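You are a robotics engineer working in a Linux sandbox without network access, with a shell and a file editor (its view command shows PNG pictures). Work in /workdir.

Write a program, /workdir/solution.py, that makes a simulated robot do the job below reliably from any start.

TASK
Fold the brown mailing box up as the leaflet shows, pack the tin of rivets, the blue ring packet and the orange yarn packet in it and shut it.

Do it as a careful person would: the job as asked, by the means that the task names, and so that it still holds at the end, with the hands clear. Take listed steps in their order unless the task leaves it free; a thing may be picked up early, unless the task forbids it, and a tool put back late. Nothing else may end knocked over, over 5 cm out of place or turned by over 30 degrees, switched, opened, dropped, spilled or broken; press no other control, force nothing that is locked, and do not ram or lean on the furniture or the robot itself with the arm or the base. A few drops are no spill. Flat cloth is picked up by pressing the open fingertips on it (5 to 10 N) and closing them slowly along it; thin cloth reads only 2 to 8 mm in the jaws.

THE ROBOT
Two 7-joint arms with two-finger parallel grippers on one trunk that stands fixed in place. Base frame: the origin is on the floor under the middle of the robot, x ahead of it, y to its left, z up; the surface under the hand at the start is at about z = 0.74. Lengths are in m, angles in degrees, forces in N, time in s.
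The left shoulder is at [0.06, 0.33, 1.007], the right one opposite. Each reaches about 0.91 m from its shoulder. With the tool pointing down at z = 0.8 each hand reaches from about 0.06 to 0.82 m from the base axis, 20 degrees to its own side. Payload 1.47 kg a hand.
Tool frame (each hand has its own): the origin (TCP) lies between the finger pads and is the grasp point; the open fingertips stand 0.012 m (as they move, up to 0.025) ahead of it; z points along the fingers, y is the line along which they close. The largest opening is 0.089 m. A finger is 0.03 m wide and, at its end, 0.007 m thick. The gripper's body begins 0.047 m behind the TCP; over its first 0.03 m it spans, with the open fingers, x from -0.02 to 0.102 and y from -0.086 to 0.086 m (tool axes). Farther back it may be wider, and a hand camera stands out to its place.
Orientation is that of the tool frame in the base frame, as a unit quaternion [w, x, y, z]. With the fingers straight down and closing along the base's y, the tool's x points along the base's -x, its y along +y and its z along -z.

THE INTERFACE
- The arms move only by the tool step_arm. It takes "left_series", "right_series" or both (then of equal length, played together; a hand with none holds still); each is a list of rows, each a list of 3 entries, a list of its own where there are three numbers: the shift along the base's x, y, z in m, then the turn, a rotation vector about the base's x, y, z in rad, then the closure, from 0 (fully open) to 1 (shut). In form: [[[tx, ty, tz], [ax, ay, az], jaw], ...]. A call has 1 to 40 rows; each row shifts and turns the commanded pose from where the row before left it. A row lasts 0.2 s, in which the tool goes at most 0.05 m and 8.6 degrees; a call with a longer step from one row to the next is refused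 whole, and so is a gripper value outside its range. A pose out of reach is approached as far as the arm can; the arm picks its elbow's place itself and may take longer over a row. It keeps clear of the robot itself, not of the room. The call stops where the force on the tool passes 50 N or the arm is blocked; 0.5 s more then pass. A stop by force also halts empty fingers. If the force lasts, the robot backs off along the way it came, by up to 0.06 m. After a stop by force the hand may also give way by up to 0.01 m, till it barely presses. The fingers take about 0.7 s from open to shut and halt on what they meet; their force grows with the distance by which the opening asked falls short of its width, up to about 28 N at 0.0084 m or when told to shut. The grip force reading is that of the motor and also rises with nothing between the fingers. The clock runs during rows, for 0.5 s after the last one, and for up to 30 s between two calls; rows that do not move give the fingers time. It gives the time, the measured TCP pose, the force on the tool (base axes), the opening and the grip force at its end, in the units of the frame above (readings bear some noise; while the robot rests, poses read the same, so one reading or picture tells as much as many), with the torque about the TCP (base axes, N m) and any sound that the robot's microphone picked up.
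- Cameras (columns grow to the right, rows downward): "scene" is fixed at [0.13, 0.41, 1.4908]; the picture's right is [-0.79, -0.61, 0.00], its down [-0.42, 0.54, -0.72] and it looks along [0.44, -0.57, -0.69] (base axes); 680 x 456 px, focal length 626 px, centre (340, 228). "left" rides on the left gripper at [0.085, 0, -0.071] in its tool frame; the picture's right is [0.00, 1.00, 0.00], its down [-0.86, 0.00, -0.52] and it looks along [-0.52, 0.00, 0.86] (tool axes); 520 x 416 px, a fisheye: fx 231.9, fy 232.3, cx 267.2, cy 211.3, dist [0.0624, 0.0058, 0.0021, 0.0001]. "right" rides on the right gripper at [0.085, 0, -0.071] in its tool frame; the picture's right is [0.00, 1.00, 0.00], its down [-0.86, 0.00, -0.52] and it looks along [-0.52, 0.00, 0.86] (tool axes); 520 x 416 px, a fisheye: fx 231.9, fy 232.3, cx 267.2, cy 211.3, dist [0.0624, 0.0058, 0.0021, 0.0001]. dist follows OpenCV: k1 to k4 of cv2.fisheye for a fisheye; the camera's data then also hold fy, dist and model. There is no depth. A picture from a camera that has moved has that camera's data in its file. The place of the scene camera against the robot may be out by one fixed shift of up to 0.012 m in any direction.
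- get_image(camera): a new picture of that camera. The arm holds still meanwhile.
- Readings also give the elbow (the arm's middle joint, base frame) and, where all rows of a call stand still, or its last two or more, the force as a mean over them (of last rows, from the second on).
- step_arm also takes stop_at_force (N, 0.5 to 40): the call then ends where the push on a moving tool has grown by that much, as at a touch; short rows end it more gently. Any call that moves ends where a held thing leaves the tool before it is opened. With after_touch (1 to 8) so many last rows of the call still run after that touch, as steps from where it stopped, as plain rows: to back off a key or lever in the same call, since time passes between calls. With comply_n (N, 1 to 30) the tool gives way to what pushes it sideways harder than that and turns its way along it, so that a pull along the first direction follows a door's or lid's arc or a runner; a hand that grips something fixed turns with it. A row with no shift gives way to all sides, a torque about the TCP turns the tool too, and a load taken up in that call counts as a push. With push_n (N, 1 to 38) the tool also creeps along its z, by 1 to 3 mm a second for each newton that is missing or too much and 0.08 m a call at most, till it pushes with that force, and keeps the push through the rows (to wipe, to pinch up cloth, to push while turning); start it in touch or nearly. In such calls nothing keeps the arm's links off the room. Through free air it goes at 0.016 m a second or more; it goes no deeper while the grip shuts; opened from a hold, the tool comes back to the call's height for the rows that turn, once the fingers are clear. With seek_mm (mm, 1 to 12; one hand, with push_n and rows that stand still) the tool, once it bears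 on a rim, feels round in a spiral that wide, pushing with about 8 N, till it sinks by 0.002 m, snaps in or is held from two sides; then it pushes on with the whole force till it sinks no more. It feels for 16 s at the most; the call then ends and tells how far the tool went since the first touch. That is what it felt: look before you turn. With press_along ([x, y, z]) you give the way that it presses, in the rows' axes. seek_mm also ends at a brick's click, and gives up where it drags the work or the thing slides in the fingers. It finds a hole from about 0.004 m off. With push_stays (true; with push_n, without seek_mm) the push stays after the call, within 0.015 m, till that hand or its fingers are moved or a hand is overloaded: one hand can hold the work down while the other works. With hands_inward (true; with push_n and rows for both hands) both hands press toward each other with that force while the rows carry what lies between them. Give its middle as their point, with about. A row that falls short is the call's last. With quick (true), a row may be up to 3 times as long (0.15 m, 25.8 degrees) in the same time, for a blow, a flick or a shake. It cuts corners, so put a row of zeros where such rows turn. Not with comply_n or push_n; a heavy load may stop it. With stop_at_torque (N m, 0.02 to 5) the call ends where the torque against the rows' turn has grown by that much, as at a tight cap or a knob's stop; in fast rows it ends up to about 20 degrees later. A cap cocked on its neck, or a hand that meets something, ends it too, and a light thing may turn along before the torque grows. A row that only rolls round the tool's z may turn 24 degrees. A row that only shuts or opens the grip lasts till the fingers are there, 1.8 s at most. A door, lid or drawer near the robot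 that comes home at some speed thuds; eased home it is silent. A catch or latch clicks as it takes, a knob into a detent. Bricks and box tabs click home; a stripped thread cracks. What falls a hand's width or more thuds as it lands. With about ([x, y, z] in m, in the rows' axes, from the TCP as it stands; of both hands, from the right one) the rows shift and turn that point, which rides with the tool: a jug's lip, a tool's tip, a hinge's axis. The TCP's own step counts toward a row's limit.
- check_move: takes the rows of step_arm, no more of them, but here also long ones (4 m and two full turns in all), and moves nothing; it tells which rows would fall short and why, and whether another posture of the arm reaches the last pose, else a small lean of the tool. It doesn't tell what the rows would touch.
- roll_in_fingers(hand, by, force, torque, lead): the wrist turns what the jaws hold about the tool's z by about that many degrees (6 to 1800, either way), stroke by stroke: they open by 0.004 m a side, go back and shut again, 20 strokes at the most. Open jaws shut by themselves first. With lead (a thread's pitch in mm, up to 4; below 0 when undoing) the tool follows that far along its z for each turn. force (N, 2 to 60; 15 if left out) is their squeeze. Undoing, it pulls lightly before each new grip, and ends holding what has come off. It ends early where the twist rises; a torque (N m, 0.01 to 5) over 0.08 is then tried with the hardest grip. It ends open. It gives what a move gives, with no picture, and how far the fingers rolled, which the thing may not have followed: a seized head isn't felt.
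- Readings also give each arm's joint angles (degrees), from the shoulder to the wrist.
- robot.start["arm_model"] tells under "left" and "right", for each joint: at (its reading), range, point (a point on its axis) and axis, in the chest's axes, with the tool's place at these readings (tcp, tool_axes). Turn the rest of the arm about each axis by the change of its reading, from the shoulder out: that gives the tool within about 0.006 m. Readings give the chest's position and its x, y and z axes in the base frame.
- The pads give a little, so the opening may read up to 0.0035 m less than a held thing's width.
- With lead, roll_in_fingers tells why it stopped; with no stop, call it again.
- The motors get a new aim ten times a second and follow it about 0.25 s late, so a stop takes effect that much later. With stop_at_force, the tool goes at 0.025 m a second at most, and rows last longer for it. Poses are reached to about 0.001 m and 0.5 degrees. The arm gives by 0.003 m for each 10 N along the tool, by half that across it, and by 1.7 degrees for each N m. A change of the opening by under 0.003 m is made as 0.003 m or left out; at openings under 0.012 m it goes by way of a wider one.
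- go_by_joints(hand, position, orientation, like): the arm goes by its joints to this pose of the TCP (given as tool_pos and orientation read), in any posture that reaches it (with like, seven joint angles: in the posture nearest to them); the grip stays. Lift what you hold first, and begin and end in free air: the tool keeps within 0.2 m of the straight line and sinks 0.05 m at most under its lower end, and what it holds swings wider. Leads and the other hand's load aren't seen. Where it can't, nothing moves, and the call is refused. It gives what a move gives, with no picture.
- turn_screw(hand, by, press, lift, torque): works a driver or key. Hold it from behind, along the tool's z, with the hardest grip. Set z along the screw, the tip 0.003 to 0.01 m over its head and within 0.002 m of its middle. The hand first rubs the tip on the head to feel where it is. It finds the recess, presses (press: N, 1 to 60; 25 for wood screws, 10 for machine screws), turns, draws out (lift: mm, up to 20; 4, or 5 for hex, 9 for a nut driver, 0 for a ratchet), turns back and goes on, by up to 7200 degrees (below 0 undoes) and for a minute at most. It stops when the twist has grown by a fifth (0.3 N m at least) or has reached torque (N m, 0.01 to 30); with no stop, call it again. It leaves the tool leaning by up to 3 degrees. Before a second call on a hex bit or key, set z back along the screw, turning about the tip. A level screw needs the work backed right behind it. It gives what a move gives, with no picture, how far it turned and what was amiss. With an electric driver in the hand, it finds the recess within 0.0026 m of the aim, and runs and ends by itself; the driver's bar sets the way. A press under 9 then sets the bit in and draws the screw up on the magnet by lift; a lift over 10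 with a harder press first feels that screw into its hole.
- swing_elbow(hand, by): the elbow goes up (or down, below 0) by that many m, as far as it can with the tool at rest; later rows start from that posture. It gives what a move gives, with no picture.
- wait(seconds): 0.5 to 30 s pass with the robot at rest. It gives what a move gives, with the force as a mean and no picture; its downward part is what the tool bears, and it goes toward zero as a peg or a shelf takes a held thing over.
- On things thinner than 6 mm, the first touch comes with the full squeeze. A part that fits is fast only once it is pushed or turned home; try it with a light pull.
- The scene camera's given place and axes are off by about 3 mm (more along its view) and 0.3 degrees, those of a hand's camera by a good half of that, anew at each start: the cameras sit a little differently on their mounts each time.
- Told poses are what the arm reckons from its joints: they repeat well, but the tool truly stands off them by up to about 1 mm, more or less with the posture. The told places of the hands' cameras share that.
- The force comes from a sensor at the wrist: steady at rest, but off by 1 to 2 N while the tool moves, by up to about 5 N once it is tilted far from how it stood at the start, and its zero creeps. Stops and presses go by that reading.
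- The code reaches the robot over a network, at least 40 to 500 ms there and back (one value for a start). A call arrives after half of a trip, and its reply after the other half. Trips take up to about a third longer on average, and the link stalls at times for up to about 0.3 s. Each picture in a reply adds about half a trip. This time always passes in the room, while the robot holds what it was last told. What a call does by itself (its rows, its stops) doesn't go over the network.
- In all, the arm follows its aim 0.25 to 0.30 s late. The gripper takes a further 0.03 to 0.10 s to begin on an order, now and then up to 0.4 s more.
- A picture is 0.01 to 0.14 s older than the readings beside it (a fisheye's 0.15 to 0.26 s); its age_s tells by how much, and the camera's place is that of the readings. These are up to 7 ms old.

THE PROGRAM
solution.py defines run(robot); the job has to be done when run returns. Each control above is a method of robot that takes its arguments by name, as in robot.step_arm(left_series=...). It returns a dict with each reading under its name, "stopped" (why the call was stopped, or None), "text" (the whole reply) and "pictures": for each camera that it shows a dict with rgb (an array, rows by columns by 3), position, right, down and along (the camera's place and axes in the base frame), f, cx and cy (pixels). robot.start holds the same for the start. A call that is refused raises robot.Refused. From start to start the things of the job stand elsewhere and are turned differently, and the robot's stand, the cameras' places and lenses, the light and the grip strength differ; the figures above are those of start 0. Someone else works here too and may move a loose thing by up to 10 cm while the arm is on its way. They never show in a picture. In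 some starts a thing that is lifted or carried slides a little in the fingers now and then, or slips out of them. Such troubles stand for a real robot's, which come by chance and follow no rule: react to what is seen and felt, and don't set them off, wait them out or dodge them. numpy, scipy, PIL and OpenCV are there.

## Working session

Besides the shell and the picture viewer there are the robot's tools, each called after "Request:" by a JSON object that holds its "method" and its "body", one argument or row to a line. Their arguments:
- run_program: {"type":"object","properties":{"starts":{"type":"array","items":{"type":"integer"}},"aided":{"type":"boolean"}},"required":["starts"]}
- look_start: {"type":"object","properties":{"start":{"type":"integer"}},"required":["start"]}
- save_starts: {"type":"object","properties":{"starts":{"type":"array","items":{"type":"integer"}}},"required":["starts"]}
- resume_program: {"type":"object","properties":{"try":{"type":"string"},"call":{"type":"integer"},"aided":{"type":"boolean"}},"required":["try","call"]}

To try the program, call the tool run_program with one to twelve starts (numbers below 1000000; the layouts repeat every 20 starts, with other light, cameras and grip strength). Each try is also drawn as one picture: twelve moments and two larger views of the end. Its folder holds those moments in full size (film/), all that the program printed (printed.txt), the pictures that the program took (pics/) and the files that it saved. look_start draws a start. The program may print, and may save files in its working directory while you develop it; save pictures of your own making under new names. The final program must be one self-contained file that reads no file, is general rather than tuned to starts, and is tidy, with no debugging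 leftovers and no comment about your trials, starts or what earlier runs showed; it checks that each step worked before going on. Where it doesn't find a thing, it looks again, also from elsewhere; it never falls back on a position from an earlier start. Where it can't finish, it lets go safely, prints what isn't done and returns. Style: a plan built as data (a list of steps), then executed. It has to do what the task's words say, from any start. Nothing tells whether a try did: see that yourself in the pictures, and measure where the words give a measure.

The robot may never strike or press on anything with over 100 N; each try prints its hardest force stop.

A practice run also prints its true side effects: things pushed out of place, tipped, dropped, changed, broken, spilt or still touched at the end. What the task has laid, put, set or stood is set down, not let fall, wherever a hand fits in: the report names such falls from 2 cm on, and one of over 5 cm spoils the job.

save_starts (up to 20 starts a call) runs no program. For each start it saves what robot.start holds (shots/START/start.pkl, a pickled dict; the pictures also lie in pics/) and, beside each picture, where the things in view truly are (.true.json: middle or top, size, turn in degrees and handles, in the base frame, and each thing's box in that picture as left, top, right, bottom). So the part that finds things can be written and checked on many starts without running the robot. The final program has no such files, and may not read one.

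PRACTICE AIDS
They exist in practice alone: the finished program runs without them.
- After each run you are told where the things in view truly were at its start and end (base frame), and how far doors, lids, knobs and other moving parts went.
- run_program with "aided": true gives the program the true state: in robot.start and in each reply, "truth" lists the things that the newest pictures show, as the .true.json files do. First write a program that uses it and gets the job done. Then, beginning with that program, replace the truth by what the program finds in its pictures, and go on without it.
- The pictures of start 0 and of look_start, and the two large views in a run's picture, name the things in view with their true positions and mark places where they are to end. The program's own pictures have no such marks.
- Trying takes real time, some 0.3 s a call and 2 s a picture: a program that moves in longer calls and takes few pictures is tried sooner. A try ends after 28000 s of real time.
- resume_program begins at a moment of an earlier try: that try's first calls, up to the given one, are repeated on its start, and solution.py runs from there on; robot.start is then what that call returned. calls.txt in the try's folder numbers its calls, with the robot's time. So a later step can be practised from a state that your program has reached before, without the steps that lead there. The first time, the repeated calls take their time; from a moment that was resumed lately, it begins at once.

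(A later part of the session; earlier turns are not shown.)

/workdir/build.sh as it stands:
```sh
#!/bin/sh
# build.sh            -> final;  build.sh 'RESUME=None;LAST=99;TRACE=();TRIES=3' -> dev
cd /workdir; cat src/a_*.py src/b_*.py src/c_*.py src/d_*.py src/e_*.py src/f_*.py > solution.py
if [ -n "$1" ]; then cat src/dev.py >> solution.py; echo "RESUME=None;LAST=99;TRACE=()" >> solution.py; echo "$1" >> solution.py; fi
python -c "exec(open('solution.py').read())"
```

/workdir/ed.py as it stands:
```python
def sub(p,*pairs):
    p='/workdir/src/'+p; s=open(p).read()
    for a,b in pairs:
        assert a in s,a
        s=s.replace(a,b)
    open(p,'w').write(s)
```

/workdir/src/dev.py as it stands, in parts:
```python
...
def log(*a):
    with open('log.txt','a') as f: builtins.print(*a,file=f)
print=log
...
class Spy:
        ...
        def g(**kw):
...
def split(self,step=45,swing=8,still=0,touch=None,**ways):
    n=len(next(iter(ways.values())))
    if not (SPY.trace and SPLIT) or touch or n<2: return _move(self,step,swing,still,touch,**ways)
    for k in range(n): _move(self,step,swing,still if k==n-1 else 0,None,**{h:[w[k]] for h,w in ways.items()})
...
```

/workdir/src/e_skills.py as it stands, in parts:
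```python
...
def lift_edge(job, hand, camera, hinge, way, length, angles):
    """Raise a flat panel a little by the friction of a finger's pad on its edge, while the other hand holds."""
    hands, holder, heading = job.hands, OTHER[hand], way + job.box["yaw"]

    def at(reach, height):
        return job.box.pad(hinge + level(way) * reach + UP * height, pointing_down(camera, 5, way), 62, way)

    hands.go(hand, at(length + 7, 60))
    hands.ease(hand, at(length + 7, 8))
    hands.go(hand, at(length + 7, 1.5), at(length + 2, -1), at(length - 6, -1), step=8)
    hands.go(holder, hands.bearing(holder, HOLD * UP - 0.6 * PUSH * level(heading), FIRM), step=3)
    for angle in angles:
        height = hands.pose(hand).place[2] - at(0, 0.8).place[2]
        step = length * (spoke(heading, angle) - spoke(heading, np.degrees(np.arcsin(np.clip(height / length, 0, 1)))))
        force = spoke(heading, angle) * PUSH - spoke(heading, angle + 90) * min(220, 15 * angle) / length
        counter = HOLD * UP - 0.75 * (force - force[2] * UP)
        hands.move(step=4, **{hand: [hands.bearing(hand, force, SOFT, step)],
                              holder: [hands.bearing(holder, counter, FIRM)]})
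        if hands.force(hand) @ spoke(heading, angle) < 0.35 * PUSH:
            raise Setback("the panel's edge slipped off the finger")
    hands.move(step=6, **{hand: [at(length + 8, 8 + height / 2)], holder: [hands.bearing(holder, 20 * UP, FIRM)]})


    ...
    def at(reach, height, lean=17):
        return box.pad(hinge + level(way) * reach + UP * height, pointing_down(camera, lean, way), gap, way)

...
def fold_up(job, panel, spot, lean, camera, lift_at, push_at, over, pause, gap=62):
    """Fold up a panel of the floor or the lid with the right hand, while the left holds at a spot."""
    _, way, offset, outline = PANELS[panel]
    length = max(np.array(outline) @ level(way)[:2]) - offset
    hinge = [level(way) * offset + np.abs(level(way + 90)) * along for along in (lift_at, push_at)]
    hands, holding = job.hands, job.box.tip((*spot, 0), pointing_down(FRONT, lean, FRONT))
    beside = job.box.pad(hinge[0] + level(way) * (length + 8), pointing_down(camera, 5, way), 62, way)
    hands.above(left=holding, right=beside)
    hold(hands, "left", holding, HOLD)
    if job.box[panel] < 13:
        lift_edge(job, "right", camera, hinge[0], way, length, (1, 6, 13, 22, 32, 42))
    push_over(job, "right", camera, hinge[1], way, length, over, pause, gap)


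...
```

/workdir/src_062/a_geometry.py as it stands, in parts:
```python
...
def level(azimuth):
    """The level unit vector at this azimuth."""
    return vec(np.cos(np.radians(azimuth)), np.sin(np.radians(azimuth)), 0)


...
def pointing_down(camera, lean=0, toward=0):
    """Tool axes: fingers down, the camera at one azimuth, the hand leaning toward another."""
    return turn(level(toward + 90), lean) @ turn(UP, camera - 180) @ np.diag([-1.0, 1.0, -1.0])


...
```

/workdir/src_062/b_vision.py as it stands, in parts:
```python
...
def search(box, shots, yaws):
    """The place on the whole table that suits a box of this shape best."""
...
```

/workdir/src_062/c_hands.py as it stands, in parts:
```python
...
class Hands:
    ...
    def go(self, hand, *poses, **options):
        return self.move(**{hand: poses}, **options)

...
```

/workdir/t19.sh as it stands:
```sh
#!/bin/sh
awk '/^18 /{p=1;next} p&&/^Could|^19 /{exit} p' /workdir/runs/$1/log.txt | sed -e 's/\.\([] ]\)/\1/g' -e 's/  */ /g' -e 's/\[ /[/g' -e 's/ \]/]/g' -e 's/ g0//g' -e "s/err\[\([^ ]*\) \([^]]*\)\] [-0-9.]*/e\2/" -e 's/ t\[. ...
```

```bash
cd /workdir && for s in 204 224 211; do echo "== $s"; sed -n '/^2 rate/,/^3 up/p' runs/064_start$s/log.txt | sed -e 's/  */ /g' -e 's/ g0 / /' -e 's/l\[[^]]*\]//' | grep -e ' r\[' -e Could -e stopped | grep -v -e ' 6[0-9]\.\] g' -e ' 11\.\] g' | cut -c1-120 | head -6; done; echo; grep -h "left the tool" runs/06[03]_*/log.txt | sed -e 's/.*row [0-9]* (//' -e 's/).*//' | sort | uniq -c; grep "right hand): the held" runs/06[034]_*/log.txt | cut -c1-70; sed -n '189,226p' runs/064_start204/calls.txt | cut -c1-60 | tail -22
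```

```text
== 204
 @67  F[ 3.1 -3.1 21.3] r[98. 11. 10.] g62 F[0.1 0.2 0.9] err[-2.3 1.2] 0.2 
 @68  F[ 1. -0.6 20.3] r[88. 12. 1.] g63 F[ 5.1 -1.2 0.7] err[-3.3 1.2] 0.4 
 @69  F[-1.5 -0.8 21.2] r[88. 12. 1.] g63 F[5. 0.5 0.5] err[-3.3 1.2] 0.4 
 @70  F[-6. 2.5 19.8] r[86. 12. 1.] g65 F[12.7 -0.5 1.8] err[-3.3 1.2] 0.4 
 @71  F[-7.8 1. 21.7] r[85. 13. 4.] g65 F[13.5 1.4 -1.1] err[-4.3 1.3] 1.1 ns=5.1
 @72  F[-9.8 1.6 22.2] r[83. 13. 14.] g65 F[14.4 -0.7 -1.4] err[-4.3 1.3] 1.3 ns=17.4
== 224
 @68  F[ 1.2 -0.5 19.8] r[87. 12. 1.] g63 F[ 3.9 -0.2 0.1] err[-2.5 1.3] 0.1 
 @69  F[-1.5 -0.9 21.3] r[87. 12. 1.] g63 F[ 4. -0.2 0.2] err[-2.5 1.3] 0.1 
 @70  F[-7.7 1.9 19.5] r[86. 12. 1.] g64 F[15. 1.4 5.1] err[-3.5 0.3] 0.3 
 @71 ['stopped in row 2 (right hand): the held thing left the tool; the commanded pose is now the measured one']
 @71  F[ 0.1 -0.7 1.7] r[85. 13. 5.] g61 F[ 0.3 0.5 -1.2] err[-5.5 0.4] 0.5 ns=5.0
 @72  F[-7.6 -0.2 24.4] r[83. 13. 8.] g63 F[11. 0.4 -1.1] err[-5.5 0.4] 0.7 ns=8.7
== 211
 @80  F[ 1.1 -1.8 21.5] r[87. 11. 3.] g65 F[ 8.6 1.7 13.7] err[-1.1 1.4] -0.4 
 @81  F[-3.5 0.6 20.9] r[87. 10. 3.] g65 F[ 8.5 1.8 13.6] err[-1.1 1.4] -0.4 
 @82  F[-6.4 1.8 22.6] r[86. 12. 7.] g64 F[ 9.3 -1.7 -0.9] err[-3.1 1.3] 0.3 ns=5.1
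 @83  F[-8.8 2. 21. ] r[84. 13. 7.] g65 F[14.2 1.5 0.2] err[-3.1 1.3] 1.2 ns=4.5
 @84  F[-9. 0. 24.3] r[83. 14. 15.] g65 F[13.2 -0.7 -1.3] err[-4.1 1.3] 1.2 ns=15.1
 @85  F[-11. 1. 23.3] r[80. 14. 19.] g65 F[18.1 1.2 2.5] err[-4.1 1.3] 1.4 ns=21.3

     22 left hand
runs/064_start200/log.txt:    @291 ['stopped in row 2 (right hand): th
runs/064_start200/log.txt:    @313 ['stopped in row 2 (right hand): th
runs/064_start200/log.txt:    @335 ['stopped in row 2 (right hand): th
runs/064_start217/log.txt:    @280 ['stopped in row 2 (right hand): th
runs/064_start220/log.txt:    @290 ['stopped in row 2 (right hand): th
runs/064_start220/log.txt:    @312 ['stopped in row 2 (right hand): th
runs/064_start224/log.txt:    @71 ['stopped in row 2 (right hand): the
runs/064_start224/log.txt:    @279 ['stopped in row 2 (right hand): th
205 417.0 s step_arm
206 418.4 s step_arm
207 420.3 s step_arm
208 421.7 s step_arm
209 423.4 s step_arm
210 424.6 s step_arm
211 425.8 s step_arm
212 427.8 s step_arm
213 430.2 s step_arm
214 431.8 s step_arm
215 433.2 s step_arm
216 436.3 s step_arm
217 437.1 s step_arm
218 438.1 s step_arm
219 439.6 s step_arm
220 440.8 s step_arm
221 441.6 s step_arm
222 442.4 s step_arm
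223 444.2 s step_arm
224 445.8 s step_arm
225 446.8 s step_arm
226 447.6 s step_arm
```

```bash
cd /workdir && ./build.sh 'LAST=9;TRACE=(9,);SPLIT=False;SHOW=["front wall","wall top","inner wall","near side","far side"];RESUME=[("064_start204",9)]'
```

```text
(no output)
```

Request:
{"method": "resume_program", "body": {
  "try": "064_start204",
  "call": 189,
  "aided": true
}}

```text
start 204: the program ran to its end; ended at 456 s after 44 calls; force stops 0; side effects: none; picture: runs/065_start204/film.png
truly, at the start (base frame, m): brown mailing box middle [0.665, -0.262, 0.741], turned -173.0 degrees; tin of rivets middle [0.517, 0.032, 0.754], turned -40.0 degrees; brown mailing box inside top [0.665, -0.263, 0.743], turned -173.0 degrees; blue ring packet middle [0.569, 0.093, 0.754], turned -40.0 degrees; orange yarn packet middle [0.619, 0.153, 0.754], turned -40.0 degrees; small picking board middle [0.569, 0.093, 0.743], turned -40.0 degrees; brown mailing box right side middle [0.566, -0.275, 0.741], turned to -0.0 degrees (shut 90.0, open 0.0); brown mailing box right back ear middle [0.579, -0.372, 0.741], turned to 0.0 degrees (shut 90.0, open 0.0); brown mailing box right front ear middle [0.553, -0.174, 0.741], turned to -0.0 degrees (shut 90.0, open 0.0); brown mailing box right lid wing middle [0.602, -0.468, 0.741], turned to 0.0 degrees (shut 90.0, open 0.0); brown mailing box back wall middle [0.677, -0.36, 0.741], turned to -0.0 degrees (shut 90.0, open 0.0); brown mailing box front wall middle [0.652, -0.163, 0.741], turned to -0.0 degrees (shut 90.0, open 0.0); brown mailing box wall top middle [0.648, -0.138, 0.741], turned to -0.0 degrees (shut 90.0, open 0.0); brown mailing box inner wall middle [0.645, -0.112,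 0.741], turned to 0.0 degrees (shut 90.0, open 0.0); brown mailing box lid middle [0.69, -0.453, 0.741], turned to 0.0 degrees (shut 90.0, open 0.0); brown mailing box left side middle [0.763, -0.249, 0.741], turned to -0.0 degrees (shut 90.0, open 0.0)
truly, at the end (base frame, m): brown mailing box middle [0.486, -0.228, 0.742], turned -178.0 degrees; tin of rivets middle [0.517, 0.032, 0.754], turned -40.0 degrees; brown mailing box inside top [0.486, -0.23, 0.743], turned -178.0 degrees; blue ring packet middle [0.569, 0.093, 0.754], turned -40.0 degrees; orange yarn packet middle [0.619, 0.153, 0.754], turned -40.0 degrees; brown mailing box wall top middle [0.483, -0.155, 0.786], turned to 90.7 degrees (shut 90.0, open 0.0); brown mailing box front wall middle [0.483, -0.151, 0.764], turned to 89.4 degrees (shut 90.0, open 0.0); brown mailing box right back ear middle [0.437, -0.304, 0.764], turned to 88.9 degrees (shut 90.0, open 0.0); brown mailing box inner wall middle [0.483, -0.159, 0.764], turned to 88.4 degrees (shut 90.0, open 0.0); brown mailing box left back ear middle [0.539, -0.3, 0.764], turned to 88.3 degrees (shut 90.0, open 0.0); brown mailing box left front ear middle [0.531, -0.153, 0.764], turned to 89.6 degrees (shut 90.0, open 0.0); brown mailing box back wall middle [0.489, -0.327, 0.741], turned to -0.0 degrees (shut 90.0, open 0.0); brown mailing box lid middle [0.492, -0.421, 0.741], turned to 0.0 degrees (shut 90.0, open 0.0); brown mailing box right side middle [0.409, -0.231, 0.764], turned to 89.5 degrees (shut 90.0, open 0.0); brown mailing box left side middle [0.562, -0.226, 0.764], turned to 89.5 degrees (shut 90.0, open 0.0); brown mailing box right lid wing middle [0.403, -0.427, 0.742], turned to 0.1 degrees (shut 90.0, open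 0.0)
truly, parts that move: brown mailing box right side turns from 90 (shut) to 0 (open) degrees: -0 at the start, -0.1 to 124.4 on the way, 89.5 at the end; brown mailing box right back ear turns from 90 (shut) to 0 (open) degrees: 0 at the start, 0 to 154.3 on the way, 88.9 at the end; brown mailing box right front ear turns from 90 (shut) to 0 (open) degrees: -0 at the start, -0 to 138.3 on the way, 89.6 at the end; brown mailing box right lid wing turns from 90 (shut) to 0 (open) degrees: 0 at the start, 0 to 0.1 on the way, 0.1 at the end; brown mailing box back wall turns from 90 (shut) to 0 (open) degrees: -0 at the start, -0.7 to 0.3 on the way, -0 at the end; brown mailing box front wall turns from 90 (shut) to 0 (open) degrees: -0 at the start, -0.2 to 90.4 on the way, 89.4 at the end; brown mailing box wall top turns from 90 (shut) to 0 (open) degrees: -0 at the start, -0 to 92.1 on the way, 90.7 at the end; brown mailing box inner wall turns from 90 (shut) to 0 (open) degrees: 0 at the start, 0 to 116.7 on the way, 88.4 at the end
```

```bash
cd /workdir && python - <<'E'
import re,glob
for f in sorted(glob.glob('runs/06[34]_*/log.txt')):
    L=open(f).read().split('\n'); o=[]
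    for i,l in enumerate(L):
        m=re.search(r'r\[ *(-?\d+)\. +(-?\d+)\. +(1[012])\.\] g62',l)
        if m and i+4<len(L):
            q=[re.search(r'r\[(.*?)\] g(\d+) F\[(.*?)\]',x) for x in L[i+1:i+5]]
            if q[0] and float(q[0][1].split()[2])<6: o.append(' '.join('z%s %s'%(x[1].split()[2][:-1],'/'.join('%.0f'%float(v) for v in x[3].split()[::2])) if x else '-' for x in (q[0],q[2],q[3])))
    print(f[5:-8],' | '.join(o))
E
sed -e 's/  */ /g' -e 's/ g0 / /' runs/065_start204/log.txt | cut -c1-190 | sed -n '12,50p'
```

```text
063_start44 z3 6/5 z3 12/1 z7 13/-1 | z3 8/7 z3 12/0 z6 14/-0
063_start49 z3 9/17 z9 9/-1 z6 14/0 | z3 7/9 z3 11/0 z8 14/-0
063_start50 z3 10/14 z7 10/-1 z7 14/0 | z3 7/9 z4 11/-0 z6 14/-1
063_start51 z3 9/9 z5 11/-0 z8 14/-0 | z3 6/8 z3 11/0 z7 15/-0
063_start55 z3 8/14 z8 10/-1 z7 14/0 | z3 6/7 z3 12/0 z6 15/-0
063_start57 z3 9/8 z3 12/-0 z7 13/-1 | z3 7/7 z3 12/2 z7 13/-1
063_start64 z3 8/8 z3 12/0 z7 14/-0 | z3 7/7 z3 13/2 z7 13/-2
063_start84 z3 8/6 z3 12/2 z6 13/-1
064_start200 z3 8/7 z3 11/0 z7 13/-0 | z1 4/2 z1 14/3 - | z1 5/1 z1 14/4 - | z1 4/1 z1 14/4 -
064_start204 z1 5/1 z1 13/2 z4 14/-1 | z2 4/1 z1 13/2 z4 14/-2
064_start211 z3 9/14 z7 9/-1 z7 14/0 | z3 8/8 z3 12/1 z7 14/-1
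064_start212 z3 8/12 z6 10/-1 z7 14/0 | z3 9/8 z3 11/0 z7 15/-1
064_start213 z3 8/7 z3 11/1 z8 14/-0 | z3 6/5 z3 12/1 z6 14/-1
064_start217 z3 8/6 z3 12/1 z7 13/-1 | z1 6/2 z1 13/2 -
064_start218 z3 9/16 z7 9/-0 z7 15/0 | z3 8/7 z3 12/-0 z7 14/-0
064_start220 z3 8/8 z3 11/-1 z6 14/-1 | z2 6/2 z1 12/2 - | z1 6/1 z1 14/2 - | z1 5/3 z1 13/2 z5 13/-1
064_start224 z1 4/0 z1 15/5 - | z1 5/2 z1 14/2 -
064_start231 z3 7/9 z7 9/-1 z7 14/-0 | z3 9/8 z5 13/-1 z8 14/-1
 @201 l[ 0. -109. 110.] F[-0.9 0.7 0.2] r[-8. 74. 28.] g91 F[ 0. 0.6 13.9] err[-0.6 0.6] 0.5 fw=51.9 wt=37.1 iw=49.7 ns=92.0 fs=92.0
 @202 l[-42. -82. 53.] g86 F[-0.5 0.7 0.4] r[-8. 74. 28.] g91 F[-0.3 0.4 13.4] err[-0.6 0.6] 0.4 fw=51.9 wt=37.1 iw=49.7 ns=92.0 fs=92.0
 @203 l[-42. -64. 53.] g78 F[-0.2 -0.1 -0.3] r[-8. 74. 28.] g91 F[-0.4 0.5 13.6] err[-0.6 0.6] 0.4 fw=59.9 wt=37.1 iw=49.7 ns=92.0 fs=92.0
 @204 l[-42. -52. 52.] g63 F[-1.2 -1.8 0.1] r[-8. 74. 28.] g90 F[-0.4 0.7 13.6] err[-0.6 0.6] 0.4 fw=86.0 wt=37.1 iw=49.6 ns=92.0 fs=92.0
 @205 l[-42. -56. 43.] g50 F[-0.5 -0.4 1.3] r[-8. 74. 28.] g90 F[-0.4 0.5 13.5] err[-0.6 0.6] 0.4 fw=88.2 wt=41.0 iw=52.8 ns=92.0 fs=92.0
 @206 l[-42. -57. 30.] g46 F[ 0.6 -1. 1.9] r[-8. 74. 28.] g90 F[-0.5 0.6 13.3] err[-0.6 0.6] 0.4 fw=88.9 wt=49.1 iw=64.3 ns=92.0 fs=92.0
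 @207 l[-42. -61. 20.] g37 F[-0. -0.9 2.7] r[-8. 75. 28.] g91 F[-1.1 0.5 13.8] err[-0.6 0.6] 0.4 fw=88.2 wt=58.7 iw=77.0 ns=92.0 fs=92.0
 @208 ['stopped in row 4 (left hand): the held thing left the tool; the commanded pose is now the measured one']
 @208 l[-42. -66. 12.] g27 F[-0.4 1.2 0.2] r[-8. 74. 30.] g91 F[ 0.8 -0. 3.5] err[-0.6 0.6] 0.3 fw=87.1 wt=64.0 iw=89.9 ns=90.8 fs=90.5
 @209 l[-42. -66. 12.] g27 F[-0.7 1.9 0.1] r[-8. 74. 28.] g91 F[-4.4 0.4 15.3] err[-0.6 0.6] 0.3 fw=87.0 wt=63.9 iw=90.0 ns=91.7 fs=92.0
 @210 l[-42. -71. 10.] g16 F[ 0.8 -1.3 2.8] r[-7. 74. 28.] g91 F[-4.2 0.4 15.2] err[-0.6 0.6] 0.3 fw=89.3 wt=62.0 iw=107.5 ns=91.7 fs=92.0
 @211 l[-42. -73. 9.] g11 F[-0.5 0.3 1.9] r[-7. 74. 28.] g91 F[-4.2 0.4 15.1] err[-0.6 0.6] 0.3 fw=90.1 wt=62.5 iw=114.5 ns=91.7 fs=92.0
 @212 l[-42. -74. 9.] g9 F[-0.4 -2. 2.1] r[-7. 74. 28.] g91 F[-3. -0.7 15.8] err[-0.6 0.6] 0.3 fw=90.4 wt=62.9 iw=116.7 ns=91.7 fs=92.0
 @213 l[-42. -73. 9.] g9 F[0.9 0.3 2.8] r[ 58. -19. 102.] F[ 0.4 0.3 -0.1] err[0.5 1.5] -0.2 fw=90.4 wt=63.0 iw=116.7 ns=91.7 fs=92.0
 @214 l[-42. -74. 9.] g12 F[-0.2 0.2 -0.3] r[ 58. -20. 102.] F[ 0.2 -0. 0. ] err[ 0.3 -1.4] -0.4 fw=90.1 wt=60.7 iw=115.4 ns=88.9 fs=89.3
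 @215 l[-42. -74. 9.] g12 F[-0.3 0.1 -0.2] r[ 58. -67. 102.] F[ 0.4 0.1 -0.5] err[ 0.3 -1.4] -0.2 fw=90.1 wt=60.7 iw=115.4 ns=88.8 fs=89.2
 @216 l[-42. -74. 9.] g12 F[-0.1 -0.4 -0.6] r[ 58. -67. 47.] F[-0.4 0.1 1. ] err[-0.7 -1.4] -0.4 fw=89.9 wt=64.0 iw=112.2 ns=88.0 fs=88.3
 @217 l[-42. -74. 9.] g12 F[-0.7 0. -0.6] r[ 58. -67. 47.] F[0.7 0.4 4.3] err[-0.7 -1.4] -0.4 fw=89.9 wt=64.0 iw=112.3 ns=88.0 fs=88.3
 @218 l[-42. -74. 9.] g12 F[-1.1 -0.3 -0.6] r[ 57. -67. 47.] F[3.2 1.1 9.4] err[-0.7 -1.4] -0.4 fw=89.9 wt=64.1 iw=112.2 ns=88.0 fs=88.3
 @219 l[-42. -74. 9.] g12 F[-1.4 -0.5 -0.6] r[ 57. -67. 46.] F[ 2.2 0.1 13.3] err[-0.7 -1.4] -0.4 fw=89.9 wt=68.4 iw=108.4 ns=88.2 fs=88.2
 @220 l[-42. -74. 9.] g12 F[-1.2 -0.8 -0.6] r[ 57. -67. 46.] F[ 3.7 1.4 16.6] err[-0.7 -1.4] -0.4 fw=89.9 wt=70.4 iw=106.5 ns=88.3 fs=88.3
 @221 l[-42. -74. 9.] g12 F[-1.2 -0.8 -0.6] r[ 57. -67. 46.] F[-0.1 0.9 15.1] err[-0.7 -1.4] -0.4 fw=89.8 wt=70.5 iw=106.4 ns=88.3 fs=88.3
 @222 l[-42. -75. 9.] g10 F[-1.2 -1.2 -0.6] r[ 58. -67. 46.] F[ 0.3 1.6 14.5] err[-0.7 -1.4] -0.6 fw=90.1 wt=73.2 iw=107.0 ns=88.5 fs=88.5
 @223 l[-42. -74. 9.] g10 F[-0.6 0.4 -0.5] r[ 58. -67. 45.] F[-1.1 0.7 12.2] err[-0.7 -1.4] -0.6 fw=90.0 wt=78.0 iw=100.9 ns=88.7 fs=88.7
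 @224 ['heard: click, click']
 @224 l[-42. -74. 10.] g10 F[-0.5 0.2 -0.3] r[ 57. -67. 45.] F[ 4.6 1.7 22.6] err[-0.7 -1.4] -0.6 fw=89.9 wt=80.3 iw=98.7 ns=88.8 fs=88.8
 @225 l[-42. -74. 10.] g10 F[-0.5 0.1 -0.1] r[ 57. -66. 45.] F[ 3. 0.8 24.6] err[-0.7 -1.4] -0.6 fw=90.0 wt=82.2 iw=96.9 ns=88.9 fs=88.9
 @226 l[-42. -74. 10.] g10 F[-0.3 0.2 -0.1] r[ 57. -66. 44.] F[ 1.3 0.8 24.8] err[-0.7 -1.4] -0.6 fw=90.4 wt=88.4 iw=92.2 ns=89.1 fs=89.1
 @227 l[-42. -74. 10.] g10 F[-0.2 0.4 0. ] r[ 57. -66. 44.] F[ 1.2 1.6 27.8] err[-0.7 -1.4] -0.6 fw=90.4 wt=89.8 iw=90.8 ns=89.2 fs=89.2
 @228 l[-41. -74. 18.] g80 F[ 0.1 0.4 -0.3] r[ 57. -66. 44.] F[ 0.7 1.6 27. ] err[-0.7 -1.4] -0.6 fw=90.4 wt=92.1 iw=88.5 ns=89.5 fs=89.5
 @229 l[-42. -74. 18.] g80 F[ 0.2 0.3 -0.3] r[ 58. -45. 100.] F[-0.3 0.1 0.2] err[-0.7 -1.4] -0.6 fw=89.4 wt=90.7 iw=88.4 ns=89.5 fs=89.5
 @230 err[-0.7 -1.4] -0.6 fw=89.4 wt=90.7 iw=88.4 ns=89.5 fs=89.5
 @231 err[-0.7 -1.4] -0.6 fw=89.4 wt=90.7 iw=88.4 ns=89.5 fs=89.5
9 nd lock its tabs @189 t456 [484 -228 182] ag[1.0] cl14 F3/28 j4 54/124 j5 12/55 j6 27/29 j7 135/92 | err[-1.8 0.1] 0.3 nbe=89 fbe=88 fw=89
END @233
```

```bash
cd /workdir
python - <<'E'
from ed import sub
sub('e_skills.py',
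("pointing_down(camera, 5, way), 62, way)\n\n    hands.go(hand, at(length + 7, 60))","pointing_down(camera, 7, way), 62, way)\n\n    hands.go(hand, at(length + 7, 60))"),
("at(length + 2, -1), at(length - 6, -1), step=8)","at(length + 2, -0.5), at(length - 6, -0.5), step=8)"),
("level(way) * (length + 8), pointing_down(camera, 5, way), 62, way)","level(way) * (length + 8), pointing_down(camera, 7, way), 62, way)"))
E
./build.sh 'LAST=3;TRACE=(3,);SPLIT=False;SHOW=["near side"];import random;PLAN[1].settings["insets"]=(random.SystemRandom().choice((85,85,104,108,112)),)'
```

```text
(no output)
```

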